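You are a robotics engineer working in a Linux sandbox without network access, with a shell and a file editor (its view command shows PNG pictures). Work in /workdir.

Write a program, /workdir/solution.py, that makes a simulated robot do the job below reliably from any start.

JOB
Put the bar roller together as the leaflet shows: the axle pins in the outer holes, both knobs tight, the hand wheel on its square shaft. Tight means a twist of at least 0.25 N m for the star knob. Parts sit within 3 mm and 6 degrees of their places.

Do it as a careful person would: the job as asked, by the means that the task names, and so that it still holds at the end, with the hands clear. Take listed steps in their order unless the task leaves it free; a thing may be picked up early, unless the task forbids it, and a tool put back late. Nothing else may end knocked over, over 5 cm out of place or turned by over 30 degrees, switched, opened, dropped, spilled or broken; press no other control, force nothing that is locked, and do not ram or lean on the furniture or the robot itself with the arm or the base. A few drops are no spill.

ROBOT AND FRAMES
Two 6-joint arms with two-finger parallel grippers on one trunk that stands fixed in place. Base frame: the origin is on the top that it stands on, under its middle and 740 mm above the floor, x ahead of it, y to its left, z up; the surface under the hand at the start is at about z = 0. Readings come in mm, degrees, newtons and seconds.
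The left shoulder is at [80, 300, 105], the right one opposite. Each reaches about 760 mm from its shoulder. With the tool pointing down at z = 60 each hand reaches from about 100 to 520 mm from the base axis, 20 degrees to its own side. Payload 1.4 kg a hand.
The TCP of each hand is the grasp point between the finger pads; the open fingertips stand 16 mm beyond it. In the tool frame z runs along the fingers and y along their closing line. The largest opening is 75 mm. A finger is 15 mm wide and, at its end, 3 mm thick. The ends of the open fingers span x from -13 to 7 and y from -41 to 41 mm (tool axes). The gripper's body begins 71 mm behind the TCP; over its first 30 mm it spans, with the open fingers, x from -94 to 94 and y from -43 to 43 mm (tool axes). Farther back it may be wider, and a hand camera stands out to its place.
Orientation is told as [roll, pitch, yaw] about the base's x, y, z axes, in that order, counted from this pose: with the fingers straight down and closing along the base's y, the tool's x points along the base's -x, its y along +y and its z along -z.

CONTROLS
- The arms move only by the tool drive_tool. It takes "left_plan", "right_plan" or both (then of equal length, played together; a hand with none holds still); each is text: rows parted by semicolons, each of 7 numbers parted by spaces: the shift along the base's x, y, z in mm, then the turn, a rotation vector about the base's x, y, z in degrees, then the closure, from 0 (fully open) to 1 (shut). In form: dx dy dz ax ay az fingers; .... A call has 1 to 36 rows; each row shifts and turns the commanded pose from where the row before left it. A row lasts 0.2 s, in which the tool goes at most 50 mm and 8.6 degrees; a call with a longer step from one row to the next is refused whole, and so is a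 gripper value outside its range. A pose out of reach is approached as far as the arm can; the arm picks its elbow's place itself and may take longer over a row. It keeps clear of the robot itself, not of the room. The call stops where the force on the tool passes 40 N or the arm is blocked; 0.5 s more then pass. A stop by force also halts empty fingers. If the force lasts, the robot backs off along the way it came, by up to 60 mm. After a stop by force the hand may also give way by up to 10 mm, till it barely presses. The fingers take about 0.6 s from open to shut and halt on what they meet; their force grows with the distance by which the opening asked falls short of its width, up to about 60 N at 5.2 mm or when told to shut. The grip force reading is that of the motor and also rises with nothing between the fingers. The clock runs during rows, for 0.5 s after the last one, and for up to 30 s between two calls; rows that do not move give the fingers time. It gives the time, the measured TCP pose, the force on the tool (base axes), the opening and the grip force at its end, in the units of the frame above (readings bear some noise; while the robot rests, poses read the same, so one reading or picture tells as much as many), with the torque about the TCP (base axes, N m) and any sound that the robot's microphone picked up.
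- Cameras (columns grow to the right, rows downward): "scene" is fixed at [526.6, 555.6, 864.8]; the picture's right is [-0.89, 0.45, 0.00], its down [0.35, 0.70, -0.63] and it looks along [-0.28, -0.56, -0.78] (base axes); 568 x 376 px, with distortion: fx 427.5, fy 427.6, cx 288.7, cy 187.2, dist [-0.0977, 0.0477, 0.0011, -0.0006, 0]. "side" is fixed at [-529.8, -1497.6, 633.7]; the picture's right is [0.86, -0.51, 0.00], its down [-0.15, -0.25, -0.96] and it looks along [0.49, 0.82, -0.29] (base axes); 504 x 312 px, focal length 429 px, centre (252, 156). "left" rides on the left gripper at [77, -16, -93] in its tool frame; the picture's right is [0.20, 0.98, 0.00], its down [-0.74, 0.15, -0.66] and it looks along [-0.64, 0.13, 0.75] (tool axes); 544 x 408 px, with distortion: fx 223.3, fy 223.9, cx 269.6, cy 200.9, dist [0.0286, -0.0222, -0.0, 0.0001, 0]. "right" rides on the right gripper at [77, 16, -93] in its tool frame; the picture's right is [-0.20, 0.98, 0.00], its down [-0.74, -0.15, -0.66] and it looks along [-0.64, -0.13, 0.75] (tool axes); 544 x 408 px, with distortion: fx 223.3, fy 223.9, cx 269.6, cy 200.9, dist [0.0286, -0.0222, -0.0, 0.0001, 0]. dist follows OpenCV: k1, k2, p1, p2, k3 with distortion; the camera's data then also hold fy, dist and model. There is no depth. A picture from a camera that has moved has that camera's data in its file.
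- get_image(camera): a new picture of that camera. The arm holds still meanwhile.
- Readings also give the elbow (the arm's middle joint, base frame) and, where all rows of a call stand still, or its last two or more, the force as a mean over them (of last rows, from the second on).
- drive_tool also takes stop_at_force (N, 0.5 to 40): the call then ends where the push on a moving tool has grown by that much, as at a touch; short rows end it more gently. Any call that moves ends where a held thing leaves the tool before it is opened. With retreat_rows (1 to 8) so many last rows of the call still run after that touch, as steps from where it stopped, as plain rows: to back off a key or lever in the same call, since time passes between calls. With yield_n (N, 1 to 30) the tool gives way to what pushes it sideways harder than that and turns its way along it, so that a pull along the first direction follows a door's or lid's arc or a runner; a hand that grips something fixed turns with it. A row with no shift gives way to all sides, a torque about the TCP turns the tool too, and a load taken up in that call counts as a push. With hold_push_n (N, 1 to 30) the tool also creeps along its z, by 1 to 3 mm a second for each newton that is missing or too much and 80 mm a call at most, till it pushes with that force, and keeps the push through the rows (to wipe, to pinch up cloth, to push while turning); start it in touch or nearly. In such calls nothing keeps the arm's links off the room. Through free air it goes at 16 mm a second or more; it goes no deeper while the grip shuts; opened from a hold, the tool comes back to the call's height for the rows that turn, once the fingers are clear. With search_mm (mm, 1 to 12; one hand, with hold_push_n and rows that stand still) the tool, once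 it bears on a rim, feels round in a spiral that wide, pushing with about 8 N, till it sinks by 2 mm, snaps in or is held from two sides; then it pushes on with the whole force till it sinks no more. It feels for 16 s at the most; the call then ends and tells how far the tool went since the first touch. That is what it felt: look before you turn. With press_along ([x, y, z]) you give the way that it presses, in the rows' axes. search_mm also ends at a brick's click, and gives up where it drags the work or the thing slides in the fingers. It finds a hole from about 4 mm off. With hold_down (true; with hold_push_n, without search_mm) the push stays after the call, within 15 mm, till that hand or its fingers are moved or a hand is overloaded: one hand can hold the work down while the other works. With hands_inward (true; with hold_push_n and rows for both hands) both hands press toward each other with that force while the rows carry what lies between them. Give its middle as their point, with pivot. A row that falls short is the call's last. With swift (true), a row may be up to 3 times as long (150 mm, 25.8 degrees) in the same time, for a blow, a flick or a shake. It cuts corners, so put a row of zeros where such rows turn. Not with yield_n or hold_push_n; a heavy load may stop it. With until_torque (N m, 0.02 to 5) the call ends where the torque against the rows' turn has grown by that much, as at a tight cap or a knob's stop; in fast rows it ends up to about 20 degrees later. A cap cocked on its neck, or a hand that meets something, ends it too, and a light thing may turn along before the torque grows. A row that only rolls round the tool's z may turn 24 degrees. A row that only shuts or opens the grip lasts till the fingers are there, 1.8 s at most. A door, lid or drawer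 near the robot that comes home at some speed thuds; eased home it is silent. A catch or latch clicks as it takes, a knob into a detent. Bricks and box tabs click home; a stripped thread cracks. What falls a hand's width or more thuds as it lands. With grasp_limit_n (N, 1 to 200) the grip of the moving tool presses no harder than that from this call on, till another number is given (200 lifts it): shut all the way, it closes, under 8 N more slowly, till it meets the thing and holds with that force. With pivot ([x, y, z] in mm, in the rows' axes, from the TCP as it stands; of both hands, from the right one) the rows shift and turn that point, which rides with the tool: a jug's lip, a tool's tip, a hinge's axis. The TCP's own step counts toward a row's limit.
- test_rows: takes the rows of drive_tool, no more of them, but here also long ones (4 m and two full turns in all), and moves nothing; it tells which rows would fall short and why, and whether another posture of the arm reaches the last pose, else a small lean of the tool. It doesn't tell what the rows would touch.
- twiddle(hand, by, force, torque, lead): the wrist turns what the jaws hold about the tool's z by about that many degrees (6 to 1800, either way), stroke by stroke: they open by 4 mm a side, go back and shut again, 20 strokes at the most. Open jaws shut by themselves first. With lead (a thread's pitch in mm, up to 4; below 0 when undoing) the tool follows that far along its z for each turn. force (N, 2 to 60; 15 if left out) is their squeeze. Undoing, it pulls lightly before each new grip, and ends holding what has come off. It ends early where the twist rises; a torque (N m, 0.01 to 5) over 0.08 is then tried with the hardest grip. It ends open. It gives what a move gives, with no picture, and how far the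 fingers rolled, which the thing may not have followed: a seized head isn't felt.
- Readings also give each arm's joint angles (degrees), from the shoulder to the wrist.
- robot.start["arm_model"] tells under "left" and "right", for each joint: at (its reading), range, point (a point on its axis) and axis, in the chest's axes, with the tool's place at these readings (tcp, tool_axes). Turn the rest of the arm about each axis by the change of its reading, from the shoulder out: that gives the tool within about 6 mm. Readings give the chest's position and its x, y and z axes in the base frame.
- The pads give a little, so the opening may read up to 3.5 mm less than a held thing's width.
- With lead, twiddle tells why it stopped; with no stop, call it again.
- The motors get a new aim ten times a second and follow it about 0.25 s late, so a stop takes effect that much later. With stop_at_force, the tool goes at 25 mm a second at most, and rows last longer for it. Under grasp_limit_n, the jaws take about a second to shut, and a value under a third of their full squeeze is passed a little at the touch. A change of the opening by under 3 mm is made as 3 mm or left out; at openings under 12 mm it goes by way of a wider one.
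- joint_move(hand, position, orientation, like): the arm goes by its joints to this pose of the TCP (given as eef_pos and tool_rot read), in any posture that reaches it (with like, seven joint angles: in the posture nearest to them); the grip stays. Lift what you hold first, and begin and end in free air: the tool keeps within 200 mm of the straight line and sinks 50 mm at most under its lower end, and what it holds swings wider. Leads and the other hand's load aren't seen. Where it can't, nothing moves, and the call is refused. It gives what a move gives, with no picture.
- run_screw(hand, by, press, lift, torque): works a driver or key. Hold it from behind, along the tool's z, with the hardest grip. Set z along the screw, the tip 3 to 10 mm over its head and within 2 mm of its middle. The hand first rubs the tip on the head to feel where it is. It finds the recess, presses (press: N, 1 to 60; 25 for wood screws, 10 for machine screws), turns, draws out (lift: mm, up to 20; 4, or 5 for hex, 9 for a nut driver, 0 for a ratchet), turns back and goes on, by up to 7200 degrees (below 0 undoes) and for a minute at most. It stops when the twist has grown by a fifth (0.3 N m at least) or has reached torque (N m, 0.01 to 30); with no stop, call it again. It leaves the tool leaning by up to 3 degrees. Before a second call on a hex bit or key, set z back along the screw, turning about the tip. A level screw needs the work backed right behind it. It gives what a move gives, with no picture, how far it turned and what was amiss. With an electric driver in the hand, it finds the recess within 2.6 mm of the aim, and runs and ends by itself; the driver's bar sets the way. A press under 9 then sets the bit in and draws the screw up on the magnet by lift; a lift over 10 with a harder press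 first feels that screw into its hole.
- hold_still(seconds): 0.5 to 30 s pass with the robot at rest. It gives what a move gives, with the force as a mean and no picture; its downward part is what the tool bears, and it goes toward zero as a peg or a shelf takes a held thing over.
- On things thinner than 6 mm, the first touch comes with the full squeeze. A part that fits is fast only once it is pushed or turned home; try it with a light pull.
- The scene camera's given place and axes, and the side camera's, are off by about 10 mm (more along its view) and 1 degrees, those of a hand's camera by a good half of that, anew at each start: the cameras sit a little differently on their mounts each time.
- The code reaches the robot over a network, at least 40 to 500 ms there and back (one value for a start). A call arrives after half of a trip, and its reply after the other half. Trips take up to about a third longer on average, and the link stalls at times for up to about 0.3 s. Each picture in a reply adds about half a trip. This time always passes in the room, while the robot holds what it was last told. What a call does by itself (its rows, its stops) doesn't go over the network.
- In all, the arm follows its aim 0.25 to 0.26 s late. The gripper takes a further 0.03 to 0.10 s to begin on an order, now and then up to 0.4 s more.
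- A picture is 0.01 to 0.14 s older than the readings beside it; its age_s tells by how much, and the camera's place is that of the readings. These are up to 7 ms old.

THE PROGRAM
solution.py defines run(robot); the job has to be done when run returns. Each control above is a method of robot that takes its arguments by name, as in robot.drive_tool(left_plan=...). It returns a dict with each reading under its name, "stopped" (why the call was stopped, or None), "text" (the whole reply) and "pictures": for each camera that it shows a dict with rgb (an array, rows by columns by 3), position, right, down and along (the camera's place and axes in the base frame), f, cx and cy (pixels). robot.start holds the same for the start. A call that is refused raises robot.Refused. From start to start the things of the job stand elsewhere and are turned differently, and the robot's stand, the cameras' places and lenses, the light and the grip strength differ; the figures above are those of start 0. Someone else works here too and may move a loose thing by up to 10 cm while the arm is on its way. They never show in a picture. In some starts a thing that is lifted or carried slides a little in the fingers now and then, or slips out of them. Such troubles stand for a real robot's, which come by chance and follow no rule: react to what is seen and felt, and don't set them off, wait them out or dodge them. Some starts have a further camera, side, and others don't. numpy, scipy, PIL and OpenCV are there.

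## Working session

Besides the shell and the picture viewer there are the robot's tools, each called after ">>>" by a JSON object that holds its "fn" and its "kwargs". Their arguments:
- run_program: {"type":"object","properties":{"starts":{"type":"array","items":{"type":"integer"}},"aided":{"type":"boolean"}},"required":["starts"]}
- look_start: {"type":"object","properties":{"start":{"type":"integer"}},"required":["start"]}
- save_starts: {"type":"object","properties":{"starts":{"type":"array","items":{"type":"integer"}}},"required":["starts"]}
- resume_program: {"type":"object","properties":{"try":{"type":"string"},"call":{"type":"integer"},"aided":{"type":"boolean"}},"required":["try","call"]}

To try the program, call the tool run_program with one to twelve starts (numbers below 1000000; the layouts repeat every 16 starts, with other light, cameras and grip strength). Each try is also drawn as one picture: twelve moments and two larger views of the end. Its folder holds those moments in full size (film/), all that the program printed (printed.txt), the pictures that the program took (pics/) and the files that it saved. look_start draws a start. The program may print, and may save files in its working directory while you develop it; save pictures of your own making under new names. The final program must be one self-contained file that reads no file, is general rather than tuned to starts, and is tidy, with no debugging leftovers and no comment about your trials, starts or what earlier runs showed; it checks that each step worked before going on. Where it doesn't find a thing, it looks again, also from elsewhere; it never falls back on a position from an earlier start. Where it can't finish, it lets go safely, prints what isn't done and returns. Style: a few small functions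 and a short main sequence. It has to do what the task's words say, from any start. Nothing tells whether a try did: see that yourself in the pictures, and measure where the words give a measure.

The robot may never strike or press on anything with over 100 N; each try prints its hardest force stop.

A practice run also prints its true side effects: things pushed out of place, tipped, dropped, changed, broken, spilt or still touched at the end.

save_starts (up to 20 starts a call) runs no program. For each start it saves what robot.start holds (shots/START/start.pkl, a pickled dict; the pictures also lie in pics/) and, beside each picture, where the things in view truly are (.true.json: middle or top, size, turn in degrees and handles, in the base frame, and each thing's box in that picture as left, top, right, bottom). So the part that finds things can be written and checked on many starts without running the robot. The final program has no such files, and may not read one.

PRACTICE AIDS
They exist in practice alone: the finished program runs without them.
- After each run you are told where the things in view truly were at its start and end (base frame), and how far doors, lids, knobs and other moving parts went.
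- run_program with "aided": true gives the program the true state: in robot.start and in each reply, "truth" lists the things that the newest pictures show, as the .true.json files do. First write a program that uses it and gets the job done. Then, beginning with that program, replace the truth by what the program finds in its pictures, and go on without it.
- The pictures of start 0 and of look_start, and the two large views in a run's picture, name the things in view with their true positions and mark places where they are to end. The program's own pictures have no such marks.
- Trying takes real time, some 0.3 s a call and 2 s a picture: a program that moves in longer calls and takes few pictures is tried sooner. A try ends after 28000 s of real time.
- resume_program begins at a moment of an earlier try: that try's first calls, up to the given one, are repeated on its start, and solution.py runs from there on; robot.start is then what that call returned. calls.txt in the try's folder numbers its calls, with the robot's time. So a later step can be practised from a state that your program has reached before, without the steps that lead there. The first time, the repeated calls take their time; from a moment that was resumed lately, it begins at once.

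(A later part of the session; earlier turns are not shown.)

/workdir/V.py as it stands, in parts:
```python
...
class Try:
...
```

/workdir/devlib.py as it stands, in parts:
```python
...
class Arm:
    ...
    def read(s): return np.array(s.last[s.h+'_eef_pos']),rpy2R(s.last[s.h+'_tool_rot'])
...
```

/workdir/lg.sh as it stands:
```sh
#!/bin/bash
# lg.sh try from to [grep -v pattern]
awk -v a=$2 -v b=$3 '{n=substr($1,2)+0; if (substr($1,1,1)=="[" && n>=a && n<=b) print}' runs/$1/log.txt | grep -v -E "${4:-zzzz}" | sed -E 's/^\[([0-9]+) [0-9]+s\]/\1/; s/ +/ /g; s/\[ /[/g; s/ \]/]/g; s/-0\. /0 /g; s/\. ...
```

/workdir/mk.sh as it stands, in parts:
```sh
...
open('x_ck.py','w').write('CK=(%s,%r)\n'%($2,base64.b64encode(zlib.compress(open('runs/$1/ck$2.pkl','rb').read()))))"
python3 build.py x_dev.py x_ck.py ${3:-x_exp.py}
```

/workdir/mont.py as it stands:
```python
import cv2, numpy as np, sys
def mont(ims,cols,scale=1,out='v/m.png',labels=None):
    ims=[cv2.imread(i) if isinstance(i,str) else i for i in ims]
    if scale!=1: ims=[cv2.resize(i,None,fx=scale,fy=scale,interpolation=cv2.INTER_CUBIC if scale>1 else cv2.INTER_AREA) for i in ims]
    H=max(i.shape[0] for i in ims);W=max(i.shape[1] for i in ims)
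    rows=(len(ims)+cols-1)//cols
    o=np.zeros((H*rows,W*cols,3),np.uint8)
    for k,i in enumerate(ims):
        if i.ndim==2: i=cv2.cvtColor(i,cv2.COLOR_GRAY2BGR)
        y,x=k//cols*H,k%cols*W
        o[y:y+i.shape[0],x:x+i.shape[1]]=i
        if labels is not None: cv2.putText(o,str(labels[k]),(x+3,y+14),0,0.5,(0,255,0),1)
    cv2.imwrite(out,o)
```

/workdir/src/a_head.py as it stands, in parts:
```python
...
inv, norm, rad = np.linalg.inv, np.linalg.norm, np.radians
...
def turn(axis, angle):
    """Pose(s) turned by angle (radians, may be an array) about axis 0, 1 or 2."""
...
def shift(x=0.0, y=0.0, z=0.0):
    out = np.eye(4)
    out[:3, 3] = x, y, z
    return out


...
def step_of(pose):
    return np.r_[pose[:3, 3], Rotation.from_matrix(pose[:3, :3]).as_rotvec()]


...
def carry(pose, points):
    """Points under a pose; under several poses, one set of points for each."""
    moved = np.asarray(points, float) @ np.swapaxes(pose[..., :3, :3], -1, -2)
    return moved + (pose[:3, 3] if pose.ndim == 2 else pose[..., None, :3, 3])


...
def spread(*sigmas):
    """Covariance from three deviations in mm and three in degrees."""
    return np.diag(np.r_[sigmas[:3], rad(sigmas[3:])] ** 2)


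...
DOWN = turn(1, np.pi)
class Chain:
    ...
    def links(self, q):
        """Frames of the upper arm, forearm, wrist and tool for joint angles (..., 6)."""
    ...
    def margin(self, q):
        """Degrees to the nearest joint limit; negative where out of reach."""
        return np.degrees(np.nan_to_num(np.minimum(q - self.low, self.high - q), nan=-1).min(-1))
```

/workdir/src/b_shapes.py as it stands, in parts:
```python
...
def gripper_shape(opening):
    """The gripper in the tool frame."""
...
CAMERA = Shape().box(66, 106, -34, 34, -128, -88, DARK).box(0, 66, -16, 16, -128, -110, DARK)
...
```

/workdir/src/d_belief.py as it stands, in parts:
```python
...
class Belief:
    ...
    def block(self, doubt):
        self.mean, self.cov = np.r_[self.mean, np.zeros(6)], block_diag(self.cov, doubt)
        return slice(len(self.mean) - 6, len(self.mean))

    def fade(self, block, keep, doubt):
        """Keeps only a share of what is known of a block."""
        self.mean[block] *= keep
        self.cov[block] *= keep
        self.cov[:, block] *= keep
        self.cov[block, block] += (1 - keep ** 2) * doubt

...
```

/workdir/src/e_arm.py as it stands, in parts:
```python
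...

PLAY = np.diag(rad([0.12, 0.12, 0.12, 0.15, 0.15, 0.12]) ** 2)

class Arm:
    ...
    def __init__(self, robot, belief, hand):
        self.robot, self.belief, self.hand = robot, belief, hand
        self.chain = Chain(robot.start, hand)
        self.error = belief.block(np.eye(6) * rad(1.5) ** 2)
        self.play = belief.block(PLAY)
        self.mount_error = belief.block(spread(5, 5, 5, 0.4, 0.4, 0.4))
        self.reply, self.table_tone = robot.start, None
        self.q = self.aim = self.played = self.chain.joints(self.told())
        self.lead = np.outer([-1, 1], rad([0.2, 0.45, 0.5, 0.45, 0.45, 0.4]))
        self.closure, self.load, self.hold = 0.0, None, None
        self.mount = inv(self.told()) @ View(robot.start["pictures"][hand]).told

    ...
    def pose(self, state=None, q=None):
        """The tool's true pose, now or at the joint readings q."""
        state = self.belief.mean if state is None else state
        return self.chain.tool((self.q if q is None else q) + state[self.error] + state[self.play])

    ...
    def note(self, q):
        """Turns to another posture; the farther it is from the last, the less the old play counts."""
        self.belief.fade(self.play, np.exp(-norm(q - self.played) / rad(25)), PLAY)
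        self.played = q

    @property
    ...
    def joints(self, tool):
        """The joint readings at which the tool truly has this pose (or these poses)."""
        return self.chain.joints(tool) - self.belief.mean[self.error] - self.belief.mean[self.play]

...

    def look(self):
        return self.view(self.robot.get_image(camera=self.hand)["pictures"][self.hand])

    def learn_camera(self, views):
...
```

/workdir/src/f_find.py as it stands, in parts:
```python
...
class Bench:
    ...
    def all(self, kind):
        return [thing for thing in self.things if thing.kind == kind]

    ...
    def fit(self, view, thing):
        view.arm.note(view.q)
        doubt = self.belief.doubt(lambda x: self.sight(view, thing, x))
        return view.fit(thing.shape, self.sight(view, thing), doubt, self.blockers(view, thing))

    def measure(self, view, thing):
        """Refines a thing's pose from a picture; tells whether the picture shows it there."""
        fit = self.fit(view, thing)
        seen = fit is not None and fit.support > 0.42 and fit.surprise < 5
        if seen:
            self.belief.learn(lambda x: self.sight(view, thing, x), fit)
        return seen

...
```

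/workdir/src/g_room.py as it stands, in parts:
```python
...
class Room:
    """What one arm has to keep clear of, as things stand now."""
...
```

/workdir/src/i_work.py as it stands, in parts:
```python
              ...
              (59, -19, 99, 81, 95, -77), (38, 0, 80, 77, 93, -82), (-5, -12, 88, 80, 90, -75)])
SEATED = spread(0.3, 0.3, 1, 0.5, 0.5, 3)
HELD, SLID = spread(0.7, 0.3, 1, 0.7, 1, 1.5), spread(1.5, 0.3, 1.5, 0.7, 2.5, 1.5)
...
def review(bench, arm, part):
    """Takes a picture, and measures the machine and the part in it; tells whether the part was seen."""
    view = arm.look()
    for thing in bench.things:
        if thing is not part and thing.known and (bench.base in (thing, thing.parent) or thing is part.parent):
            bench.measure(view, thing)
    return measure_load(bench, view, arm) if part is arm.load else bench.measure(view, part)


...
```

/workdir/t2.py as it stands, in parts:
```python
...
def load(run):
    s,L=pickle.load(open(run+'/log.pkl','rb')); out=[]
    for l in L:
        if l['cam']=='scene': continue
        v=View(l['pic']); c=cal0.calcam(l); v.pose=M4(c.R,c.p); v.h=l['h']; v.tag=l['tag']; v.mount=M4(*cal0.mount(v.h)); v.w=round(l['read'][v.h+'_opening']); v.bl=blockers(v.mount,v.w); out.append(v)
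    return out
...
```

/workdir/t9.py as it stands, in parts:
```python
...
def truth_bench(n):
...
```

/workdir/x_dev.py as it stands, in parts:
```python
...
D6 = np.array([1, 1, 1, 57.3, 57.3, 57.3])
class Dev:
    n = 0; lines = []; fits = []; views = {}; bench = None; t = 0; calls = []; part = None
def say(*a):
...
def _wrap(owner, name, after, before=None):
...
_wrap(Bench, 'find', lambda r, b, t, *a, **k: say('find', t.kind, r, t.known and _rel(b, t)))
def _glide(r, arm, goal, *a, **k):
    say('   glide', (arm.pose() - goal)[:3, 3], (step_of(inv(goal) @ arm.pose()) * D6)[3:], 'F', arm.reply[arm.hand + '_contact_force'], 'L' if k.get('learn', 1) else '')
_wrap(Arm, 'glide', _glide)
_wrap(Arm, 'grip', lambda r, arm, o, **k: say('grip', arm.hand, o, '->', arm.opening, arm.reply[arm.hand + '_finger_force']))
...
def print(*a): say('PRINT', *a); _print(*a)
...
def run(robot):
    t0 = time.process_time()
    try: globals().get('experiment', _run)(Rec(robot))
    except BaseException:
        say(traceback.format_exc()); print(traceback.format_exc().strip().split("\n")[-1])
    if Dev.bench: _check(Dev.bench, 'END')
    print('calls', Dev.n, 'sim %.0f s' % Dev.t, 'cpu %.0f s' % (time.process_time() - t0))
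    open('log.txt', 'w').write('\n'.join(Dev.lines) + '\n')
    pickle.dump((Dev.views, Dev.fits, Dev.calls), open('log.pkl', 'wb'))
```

```bash
cd /workdir; grep -E "STEP|plan" runs/018_start11/log.txt; ./lg.sh 018_start11 0 2000 | grep -E "wheel|travel right" | head -30; ./lg.sh 018_start11 445 520 "drive roller"
```

```text
[445 0s] STEP knob (56, 76)
[445 0s] plan knob right 2.5 tilt 15 
[614 792s] STEP knob (56, -76)
[614 792s] plan knob right 2.5 tilt 5 
[787 1091s] STEP wheel (52, 0)
[791 1095s] plan wheel right 1.4 tilt 15 
[838 1164s] plan wheel right 1.4 tilt 15 
[929 1298s] plan wheel right 1.4 tilt 15 
[976 1365s] plan wheel right 1.4 tilt 15 
[1023 1434s] plan wheel right 1.3 tilt 15 
[1070 1505s] plan wheel right 1.4 tilt 15 
[1117 1575s] plan wheel right 1.4 tilt 15 
    for kind, at in STEPS[6:]: install(b, kind, at)
[1160 1630s] STEP END
447 travel right [24.6 42.3 61.3 70.3 76 -57.9] [467.4 -90.9 58.9]
469 travel right [42 38.6 54.7 83.4 75.9 -62.7] [371.8 3 117.4]
616 travel right [14.4 32.1 78.4 66.7 88.7 2.9] [431.1 -182.8 62.]
638 travel right [27 21.2 81.7 76.6 84.2 -51.7] [381.7 -145.7 116.5]
787 STEP wheel (52, 0)
788 travel right [33.7 21.8 74.9 71 89.3 3.2] [369.7 -72.1 141.8]
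791 plan wheel right 1.4 tilt 15 
793 travel right [-2.8 32 76.4 63 98.8 42.3] [485.8 -298.4 69.4]
794 wheel NO 0.92/7.6/449 [486.6 -302.7 -0.1 0.1 0.1 0.4] TRUE 469 -312 z0 t0 y178
794 PRINT the wheel is not where it was
815 travel right [-7 -1 82 79 88 39.] [375.1 -294.3 232.7]
834 find wheel True [486.8 -307.2 0 0 0 1.1]
835 travel right [33.9 21.8 74.9 70.9 89.5 3.1] [370.6 -73 139.5]
838 plan wheel right 1.4 tilt 15 
840 travel right [-3.3 31.9 76.6 62.6 98.5 41.] [487.1 -303.3 70.3]
841 wheel NO 0.93/8.2/458 [486.8 -307.3 0 0 0 1.1] TRUE 469 -312 z0 t0 y178
841 PRINT the wheel is not where it was
862 travel right [-7 -1 82 79 88 39.] [376.8 -295.4 232.]
881 find wheel True [478 -300.3 0 0 0 0.]
882 travel right [34 21.8 74.8 70.8 89.4 3.1] [368.6 -72.8 140.1]
885 PRINT the wheel cannot be reached
906 travel right [-7 -1 82 79 88 39.] [373.4 -295.9 231.6]
925 find wheel True [485.1 -300 0 0 0.1 0.2]
926 travel right [33.9 22 75.1 71.1 89.3 3.2] [366.2 -75.2 136.7]
929 plan wheel right 1.4 tilt 15 
931 travel right [-2.4 31.6 76.9 62.9 77.7 -45.3] [484 -299.5 71.6]
932 wheel NO 0.92/9.7/460 [484.9 -300.1 0 0 0.1 0.2] TRUE 469 -312 z0 t0 y178
932 PRINT the wheel is not where it was
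953 travel right [-7 -1 82 79 88 39.] [373.4 -292.7 232.5]
972 find wheel True [486.9 -308.8 0 0 0 1.5]
445 STEP knob (56, 76)
445 plan knob right 2.5 tilt 15 
446 grip right 51 -> 49.8 0.1
447 travel right [24.6 42.3 61.3 70.3 76 -57.9] [467.4 -90.9 58.9]
448 knob ok 0.83/2.7/94 [470.6 -92 -0.1 0 0.1 -5.1] TRUE 467 -105 z0 t0 y-79
449 glide [2.1 1.2 3.6] [0.9 0.1 -0.1] F [-2.8, 0.2, 0.3] L
450 knob ok 0.79/0.6/93 [470.6 -92.1 -0.1 0 0.1 -5.1] TRUE 467 -105 z0 t0 y-79
451 glide [5 2.4 8.9] [1.5 -0.9 -0.5] F [0.0, 0.0, 2.0] L
452 glide [2.5 0.8 4.3] [0.8 -0.5 -0.2] F [0.7, 0.4, 1.7] L
453 glide [3.3 4 3.1] [0.6 -0.7 -0.4] F [-6.7, -4.1, -3.4] L
454 glide [3.9 1.6 5.1] [0.8 -0.6 -0.1] F [11.4, 4.6, 0.1] L
455 glide [-1.4 -0.5 -0.3] [-0.1 0.1 0.] F [4.2, 1.3, 2.0] L
456 glide [2.9 1 1.9] [0.2 -0.2 -0.2] F [1.1, 0.3, 0.5] L
457 glide [2.9 2.7 4.] [0.6 -0.4 -0.2] F [9.6, 3.7, -0.5] L
458 glide [2.1 0.5 4.6] [0.6 -0.4 -0.2] F [5.8, 2.6, 0.6] L
459 knob ok 0.74/1.1/95 [470.7 -92 -0.1 0 0 -5.1] TRUE 467 -105 z0 t0 y-79
460 glide [-0.9 0.4 0.9] [0 -0.1 -0.2] F [1.1, 0.3, 2.4] L
461 glide [2.3 0.4 1.1] [0.3 0 -0.] F [2.1, 1.1, -0.2] L
462 glide [0.3 1.4 2.5] [0.3 -0.4 -0.3] F [0.9, -0.1, -0.1] L
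463 glide [2.9 0.2 2.5] [0.6 -0.4 -0.] F [2.7, 0.9, 0.8] L
464 glide [-0.2 0.5 -0.3] [0 0.1 -0.] F [-3.3, -1.8, -0.5] L
465 grip right 0 -> 35.5 51.2
466 knob ok 0.82/1.8/75 H[3.5 -0.3 19.9 11.7 10.9 89.4] B[151.1 -24.8 -0.6 0.6 -0.7 -7.2] TRUE 467 -105 z0 t0 y-79
467 glide [1.7 1.4 1.6] [0.4 -0.4 0.] F [-2.0, -0.6, -2.0] L
468 knob ok 0.90/2.5/76 H[2.9 -0.6 20.7 11.3 10.2 89.3] B[153.5 -23.1 34.9 1.6 -1.3 -7.2] TRUE 469 -104 z36 t0 y-79
469 travel right [42 38.6 54.7 83.4 75.9 -62.7] [371.8 3 117.4]
470 knob ok 0.92/0.6/78 H[2.9 -0.6 21 11.1 10.3 89.4] B[55.1 74.7 94.7 0.5 0.4 14.6] TRUE 372 -7 z96 t1 y-58
471 glide [1.6 -1.1 2.4] [0.3 -0.3 0.3] F [5.8, 3.9, 1.2] L
472 glide [2.5 -1.6 -2.2] [-0.1 0 0.2] F [-10.0, -7.4, -3.8] L
473 glide [0.5 -1.9 -0.7] [-0.2 0.1 0.2] F [5.1, 3.1, 0.8] L
474 glide [2.3 0.3 3.1] [0.7 -0.3 -0.1] F [8.5, 5.4, 1.5] L
475 glide [-0.4 0.1 0.1] [-0.1 -0.2 -0.] F [3.1, 0.6, 2.0] L
476 knob ok 0.87/0.7/77 H[3 -0.6 21.2 11.1 10.5 89.6] B[56.3 75.6 85.4 -0.1 0 14.8] TRUE 373 -6 z86 t2 y-57
477 glide [0 0.3 0.4] [0.1 -0.1 0.] F [3.9, 2.6, 0.4] L
478 knob ok 0.89/0.7/78 H[2.9 -0.5 21.3 11.1 10.4 89.3] B[55.8 76.1 78.3 0 0 15.2] TRUE 372 -6 z79 t2 y-57
479 glide [0.6 0.3 2.1] [0.4 -0.6 0.] F [0.6, 1.2, -1.4] 
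480 knob ok 0.89/1.0/77 H[2.7 -0.5 21.3 10.7 9.8 89.4] B[56 77.5 73.5 1.3 -0.3 14.9] TRUE 372 -4 z75 t0 y-57
481 glide [-1.1 2.2 6.4] [0.5 -1 -0.3] F [0.6, 0.2, 5.7] 
482 knob ok 0.88/0.8/78 H[2.8 -0.7 21 10.8 9.8 89.4] B[55.6 78 73.3 0.9 -0.5 15.2] TRUE 372 -4 z75 t0 y-57
483 glide [0.1 -0.1 3.5] [-0.2 -0.3 -1.1] F [-7.6, -5.1, -2.1] 
484 glide [-0.1 -0.2 -6.3] [0 -0.1 -0.3] F [-10.1, -7.0, -7.8] 
486 grip right 51 -> 50.6 0.1
487 glide [1.2 0.9 -0.6] [0.2 -0.1 -0.] F [-7.9, -6.3, -3.4] 
488 knob ok 0.80/1.3/92 B[55.9 76.2 74.1 -0.1 0.3 -105.1] TRUE 372 -4 z75 t0 y-177
489 glide [-0.1 -0.9 0.8] [0 -0.1 0.2] F [8.9, 8.0, 4.5] L
490 grip right 0 -> 34.9 50.6
491 glide [-4 2.1 1.9] [-0.8 0.5 -0.7] F [-5.0, -5.9, 0.1] 
493 grip right 51 -> 50.9 0.0
494 glide [1.7 0.6 0.5] [0.2 0 -0.1] F [-6.8, -5.0, -2.3] 
495 knob ok 0.77/1.5/96 B[55.9 76.1 73.5 0.3 -0.4 135.4] TRUE 372 -4 z74 t0 y64
496 glide [0.6 1.5 1.1] [0.2 -0.2 -0.3] F [0.6, 0.3, -0.5] L
497 glide [0.2 -0.3 1.2] [0.2 0 0.] F [-4.2, -3.5, -2.4] L
498 grip right 0 -> 34.9 50.7
499 glide [-1.8 1 1.7] [-0.5 0.2 -1.] F [-6.6, -6.3, -0.6] 
501 grip right 51 -> 50.7 0.0
502 glide [2 0.2 0.1] [0.3 0.1 0.1] F [-6.5, -5.5, -3.3] 
503 knob ok 0.77/1.0/96 B[55.9 76.1 73.2 0.2 0.1 18.] TRUE 372 -4 z74 t0 y-54
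504 glide [0.3 0.7 0.] [0.2 -0.1 -0.2] F [0.8, 1.1, -0.8] L
505 grip right 0 -> 35.5 51.0
506 glide [-2.1 1.8 0.9] [-0.5 0.7 -0.4] F [1.4, 0.2, 1.6] 
508 grip right 51 -> 50.6 0.0
509 glide [2.2 0.6 -0.1] [0.3 -0.2 0.1] F [-9.4, -6.6, -3.9] 
510 knob ok 0.83/1.5/92 B[55.9 76.1 72.8 -0.1 0.4 -102.1] TRUE 372 -4 z73 t0 y-174
511 glide [0.8 0.9 1.1] [0.3 0 -0.1] F [7.6, 6.0, 1.1] L
512 grip right 0 -> 35.2 51.1
513 glide [-1.8 1.6 0.3] [-0.4 0.6 -0.6] F [-8.8, -8.4, 0.5] 
515 grip right 51 -> 51.2 0.0
516 glide [1.7 0.9 0.3] [0.3 -0.3 0.1] F [-5.8, -3.6, -0.7] 
517 knob ok 0.82/0.9/96 B[55.9 76.2 72.3 0.1 -0.3 138.4] TRUE 372 -4 z73 t0 y66
518 glide [0.1 1.2 0.1] [0 -0.2 -0.] F [8.0, 6.0, 2.8] L
519 grip right 0 -> 34.4 50.4
520 glide [-1.7 1.1 0.4] [-0.3 0.5 -0.7] F [-1.0, -1.5, -0.9] 
```

```bash
cd /workdir && cat > t13.py <<'E'
from V import *
T=Try(sys.argv[1])
for f in T.fits:
    if f[1]==sys.argv[2] and f[3] is not None and (len(sys.argv)<4 or f[0] in eval(sys.argv[3])): print(f[0],f[5],'%.0f'%norm(f[2][:3,3]),step_of(inv(f[2])@f[3])*D6)
E
python3 t13.py 018_start11 wheel | head -40;  python3 V.py 018_start11 794,932
```

```text
794 False 178 [-3.52 -0.09 -6.95 -0.28  0.65 -0.3 ]
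817 False 367 [-2.46  4.1  -7.23  0.42  1.1  -0.05]
833 True 420 [-3.38  2.8  -6.39  0.09  0.98  0.11]
819 False 429 [-0.73 -1.57 -2.21 -0.04  0.33 -0.17]
825 False 437 [-2.07  1.41 -6.21 -0.05  0.89  0.07]
817 False 360 [ 6.2  -4.06 -8.96  0.03  1.49 -0.15]
833 False 417 [ 6.61 -1.91 -7.79 -0.07  1.24  0.34]
819 False 421 [ 5.31 -3.67 -8.97  0.14  1.42  0.32]
825 False 429 [ 9.19 -3.02 -7.41 -0.25  1.15  0.17]
821 False 416 [ 6.24 -3.21 -8.32  0.02  1.28  0.23]
809 True 653 [ 7.5  -7.19 -5.54  0.35  0.29  1.29]
805 True 699 [ 0.95  2.39 -4.64  0.38  0.1  -0.14]
823 False 504 [-5.28  8.35 -4.97  0.32  0.77 -0.29]
811 True 659 [-1.   -2.25  3.12 -0.26 -0.04 -0.01]
841 False 178 [-3.69  4.62 -6.69 -0.22  0.58 -0.96]
864 False 366 [-2.42  8.77 -7.18  0.65  1.15 -0.08]
880 False 419 [-3.37  7.3  -6.97  0.26  1.11 -0.11]
866 False 424 [-4.09  6.   -8.2   0.41  1.25 -0.31]
872 False 438 [-0.62  7.08 -6.33  0.19  0.88 -0.24]
880 True 410 [ 8.93  7.86  0.77  0.04 -0.13  0.05]
908 False 360 [ 5.43 -1.15 -8.64  0.03  1.37 -0.21]
924 False 417 [ 4.42 -0.15 -5.45 -0.09  0.85  0.3 ]
910 False 420 [ 4.23 -0.82 -7.08  0.09  1.07 -0.05]
916 False 431 [ 7.28 -0.26 -6.34 -0.16  1.02  0.14]
908 False 360 [ 6.08 -1.52 -9.15  0.02  1.51 -0.24]
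924 False 417 [ 5.9   0.37 -7.47 -0.05  1.2   0.41]
910 False 420 [ 5.25 -1.42 -8.89  0.14  1.41 -0.11]
916 False 431 [ 8.73 -0.91 -7.49 -0.22  1.15  0.11]
912 False 418 [ 5.89 -0.61 -8.38  0.05  1.28  0.4 ]
914 True 498 [ 4.07  0.79 -4.68  0.06  0.77  0.31]
900 False 658 [-4.36 -0.57 -3.27  0.18  0.23 -0.58]
896 True 694 [-2.76  1.49 -4.73  0.26  0.35 -0.01]
902 True 653 [ 0.39 -1.4   2.16 -0.19 -0.1  -0.06]
932 False 177 [-1.09  4.38 -5.79  0.19  0.55  0.36]
955 False 367 [-0.98 -0.05 -6.92  0.24  1.06 -0.14]
971 False 421 [-2.25  0.31 -6.63 -0.02  1.    0.21]
957 False 422 [-2.85 -1.32 -7.98  0.1   1.18 -0.19]
963 False 436 [ 0.3  -0.49 -6.32 -0.13  0.96  0.02]
955 False 362 [ 5.49 -2.96 -8.78  0.05  1.48 -0.23]
971 False 417 [ 5.83  0.57 -7.9  -0.01  1.26  0.62]
```

View /workdir/v/m.png

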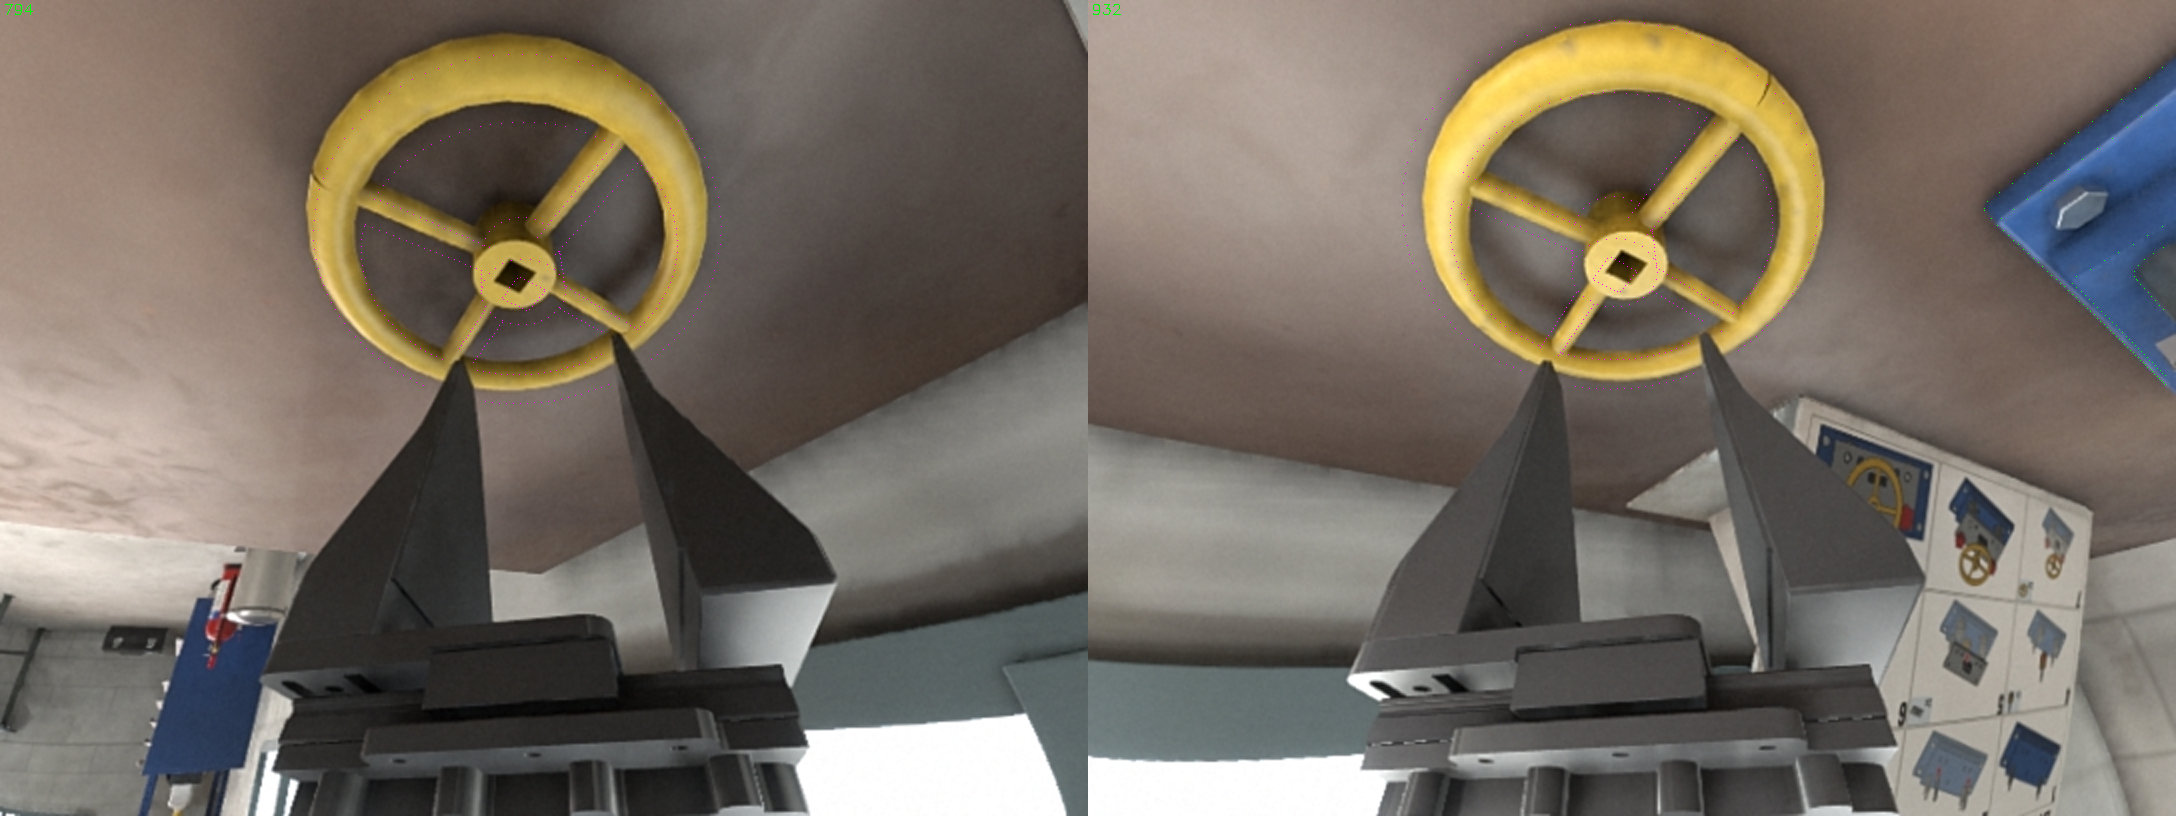

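```bash
cd /workdir && python3 - <<'E'
def sub(f,a,b):
    s=open(f).read(); assert s.count(a)==1,(f,a,s.count(a)); open(f,'w').write(s.replace(a,b))
sub('src/f_find.py','fit.support > 0.42 and fit.surprise < 5','fit.support > 0.42 + 0.03 * max(fit.surprise - 3, 0)')
sub('src/i_work.py','''    view = arm.look()
    for thing in bench.things:
        if thing is not part and''','''    view = arm.look()
    for thing in bench.things:
        if thing.parent is bench.base:
            bench.belief.fade(thing.block, 0.9, SEATED)
        if thing is not part and''')
sub('src/i_work.py','SEATED = spread(0.3, 0.3, 1, 0.5, 0.5, 3)','SEATED = spread(0.4, 0.4, 1, 0.5, 1, 3)')
sub('src/e_arm.py','''        self.played = q
''','''        self.played = q
''')
sub('src/e_arm.py','''    def look(self):
''','''    def look(self):
        self.belief.fade(self.error, 0.9999, ZEROS)
''')
sub('src/e_arm.py','belief.block(np.eye(6) * rad(1.5) ** 2)','belief.block(ZEROS)')
sub('src/e_arm.py','PLAY = np','ZEROS = np.eye(6) * rad(1.5) ** 2\nPLAY = np')
sub('x_dev.py',"def _glide(r, arm, goal, *a, **k):\n","def _glide0(arm, *a, **k): Dev.q0, Dev.lead0 = arm.q, arm.lead.copy()\ndef _glide(r, arm, goal, *a, **k):\n    Dev.glides.append((Dev.n, arm.hand, arm.load and arm.load.kind, k.get('learn', 1), r, Dev.q0, arm.joints(goal), arm.aim, arm.q, Dev.lead0))\n")
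sub('x_dev.py',"_wrap(Arm, 'glide', _glide)","_wrap(Arm, 'glide', _glide, _glide0)")
sub('x_dev.py',"part = None","part = None; glides = []")
sub('x_dev.py',"    pickle.dump((Dev.views","    pickle.dump(Dev.glides, open('glides.pkl', 'wb'))\n    pickle.dump((Dev.views")
E
cat > t14.py <<'E'
from t9 import *
b=truth_bench(8); arm=b.arms[1]; part=min(b.all('knob'),key=lambda t:t.pose()[0,3]); room=Room(b,arm); p=part.pose()[:3,3]
az=np.arctan2(p[1]+300,p[0]-60)
for side in (0,10,20):
  print('side',side)
  for tilt in (-40,-30,-20,-10,0,10,20,30,40):
    out=[]
    for yaw in range(-120,121,15):
        best=None
        for sg in (1,-1):
            T=shift(*p[:2],20)@turn(2,az+rad(yaw))@turn(0,sg*rad(side))@turn(1,-rad(tilt))@DOWN; q=arm.joints(T); m=arm.chain.margin(q)
            if m<1: continue
            sk=np.r_[gripper_shape(51).skin,CAMERA.skin]; w=carry(T,sk); d=norm(w[w[:,2]<150][:,:2]-[60,-300],axis=1).min()
            up=carry(arm.chain.links(q)[0],np.outer(np.arange(0,264,8),Z)); du=norm(up[:,None]-w,axis=2).min()
            if best is None or min(d,du)>min(best[1:]): best=(m,d,du)
        out.append('   --   ' if best is None else '%2.0f/%2.0f/%2.0f'%best)
    print('%3d'%tilt,' '.join(out))
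E
python3 t14.py; python3 - <<'E'
import cv2
from mont import mont
a=cv2.imread('/workdir/shots/8/pics/000_scene.png')[90:290,340:500]; b=cv2.imread('/workdir/shots/9/pics/000_side.png')[60:260,150:310]; c=cv2.imread('/workdir/shots/1/pics/000_scene.png')[40:240,300:460]
mont([cv2.resize(x,None,fx=4,fy=4,interpolation=cv2.INTER_CUBIC) for x in (a,b,c)],3)
E
```

```text
side 0
-40 18/21/23 23/33/33 25/48/42 23/55/37 21/56/30 20/58/20 18/62/18 18/69/26 17/72/28 18/69/26 18/62/18 20/58/20 21/56/30 23/55/37 25/48/42 23/33/33 18/21/23
-30 17/21/21 21/32/28 25/42/34 25/52/43 24/43/34 23/33/21 22/31/ 8 22/40/15 21/47/17 22/40/15 22/31/ 8 23/33/21 24/43/34 25/52/43 25/42/34 21/32/28 17/21/21
-20 16/20/17 20/31/26 23/38/27 26/49/36 26/43/36 25/29/23 25/13/ 7 25/18/ 3 25/21/ 5 25/18/ 3 25/13/ 7 25/29/23 26/43/36 26/49/36 23/38/27 20/31/26 16/20/17
-10 17/19/14 19/30/22 21/35/24 24/42/27 26/43/39 27/29/23 27/11/ 7 27/ 0/ 1 28/ 1/ 2 27/ 1/ 3 27/11/ 7 27/29/23 26/43/39 24/42/27 21/35/24 19/30/22 17/19/14
  0 17/18/13 20/29/16 21/34/22 22/36/21 23/45/29 24/29/27 24/11/ 7 25/ 3/ 2 25/ 0/ 3 25/ 0/ 2 24/11/ 7 24/29/27 23/45/29 22/36/21 21/34/22 20/29/16 17/18/13
 10  6/17/ 8 18/28/14 20/33/18 21/32/20 21/35/19 21/34/25 21/11/14 21/ 0/ 2 21/ 1/ 2 21/ 1/ 2 21/11/14 21/34/25 21/35/19 21/32/20 20/33/18 18/28/14  6/17/ 8
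 20    --     2/27/11 17/32/15 20/31/21 19/27/14 18/30/12 18/18/19 17/ 7/ 3 17/ 1/ 2 17/ 7/ 3 18/18/19 18/30/12 19/27/14 20/31/21 17/32/15  2/27/11    --   
 30    --       --       --    12/30/20 17/23/13 17/21/10 15/24/13 14/ 7/ 3 14/ 2/ 2 14/ 7/ 3 15/24/13 17/21/10 17/23/13 12/30/20    --       --       --   
 40    --       --       --       --     2/22/15 11/15/16 12/12/ 9 10/ 7/ 4    --    10/ 7/ 4 12/12/ 9 12/15/16  2/22/15    --       --       --       --   
side 10
-40 21/28/31 24/42/34 23/55/45 21/58/57 19/57/51 18/60/40 17/65/29 18/67/26 17/73/27 18/67/26 17/65/29 18/60/40 19/57/51 21/58/57 23/55/45 24/42/34 21/28/31
-30 20/28/29 24/41/32 23/51/39 23/58/49 22/58/53 21/61/41 21/52/26 22/40/14 21/47/17 22/40/14 21/54/26 21/61/41 22/58/53 23/58/49 23/51/39 24/41/32 20/28/29
-20 20/29/22 23/41/29 23/48/34 23/57/41 23/59/52 23/51/41 24/33/25 24/20/ 6 24/21/ 4 24/20/ 6 24/33/25 23/51/41 23/59/52 23/57/41 23/48/34 23/41/29 20/29/22
-10 20/29/18 22/40/26 23/46/31 24/51/35 24/59/43 25/48/38 26/30/23 26/ 8/ 5 27/ 2/ 3 26/ 8/ 5 26/30/23 25/48/38 24/59/43 24/51/35 23/46/31 22/40/26 20/29/18
  0 18/29/13 20/40/23 22/45/29 23/46/29 25/51/34 26/45/37 27/27/18 26/ 6/ 3 25/ 0/ 3 26/ 6/ 3 27/27/18 26/45/37 25/51/34 23/46/29 22/45/29 20/40/23 18/29/13
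 10 12/30/13 18/40/22 20/44/27 22/43/26 24/44/26 24/46/33 23/24/22 22/ 5/ 5 21/ 3/ 1 22/ 5/ 5 23/24/22 24/46/33 24/44/26 22/43/26 20/44/27 18/40/22 12/30/13
 20    --     9/40/23 17/44/26 19/42/25 21/38/21 22/39/22 20/26/26 19/ 6/13 17/ 1/ 1 19/ 6/13 20/26/26 22/39/22 21/38/21 19/42/25 17/44/26  9/40/23    --   
 30    --       --     5/44/27 16/41/25 18/34/22 20/30/14 18/28/17 16/15/ 7 14/ 1/ 2 16/15/ 7 18/28/17 20/30/14 18/34/22 16/41/25  5/44/27    --       --   
 40    --       --       --       --     9/31/25 14/22/15 15/17/18 14/20/ 3 13/ 1/ 3 14/20/ 3 15/17/18 14/22/15  9/31/25    --       --       --       --   
side 20
-40 23/35/34 22/51/42 20/59/50 18/58/60 17/57/70 16/60/60 15/65/47 15/72/34 16/75/25 15/72/34 15/65/47 16/60/60 17/57/70 18/58/60 20/59/50 22/51/42 23/35/34
-30 22/37/30 21/51/40 21/58/46 20/58/54 19/58/64 18/61/60 18/67/45 19/59/28 20/50/15 19/58/28 18/67/45 18/61/60 19/58/64 20/58/54 21/58/46 21/51/40 22/37/30
-20 20/38/27 21/51/37 21/58/43 21/57/48 20/58/56 21/62/57 21/54/43 22/36/24 23/22/ 4 22/36/24 21/54/43 21/62/57 21/58/56 21/57/48 21/58/43 21/51/37 20/38/27
-10 19/40/25 20/52/36 20/58/41 21/57/43 22/59/49 22/64/53 23/49/39 24/27/21 26/ 4/ 2 24/27/21 23/49/38 22/64/53 22/59/49 21/57/43 20/58/41 20/52/36 19/40/25
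  0 17/42/24 18/52/34 19/57/39 21/57/40 22/60/42 23/61/48 25/44/31 26/23/13 26/ 3/ 2 26/23/13 25/44/31 23/61/48 22/60/42 21/57/39 19/57/39 18/52/34 17/42/24
 10 15/44/25 16/53/34 18/57/38 19/55/37 21/54/36 23/57/39 25/38/29 24/18/11 22/ 3/ 3 24/18/11 25/38/29 23/57/39 21/54/36 19/55/37 18/57/38 16/53/34 15/44/25
 20  5/47/29 13/55/35 16/57/38 18/53/36 20/48/31 22/48/31 23/36/33 21/13/24 18/ 4/ 6 21/13/24 23/36/33 22/48/31 20/48/31 18/53/36 16/57/38 14/55/35  5/47/29
 30    --     3/57/38 10/57/38 15/52/36 17/44/29 19/39/25 21/36/20 18/16/18 15/11/ 4 18/16/18 21/36/20 19/39/25 17/44/29 15/52/36 10/57/38  3/57/38    --   
 40    --       --       --     6/51/36 14/40/29 15/32/25 16/27/15 15/21/16 13/ 8/ 3 15/21/16 16/27/15 15/32/25 14/40/29  6/51/36    --       --       --   
```

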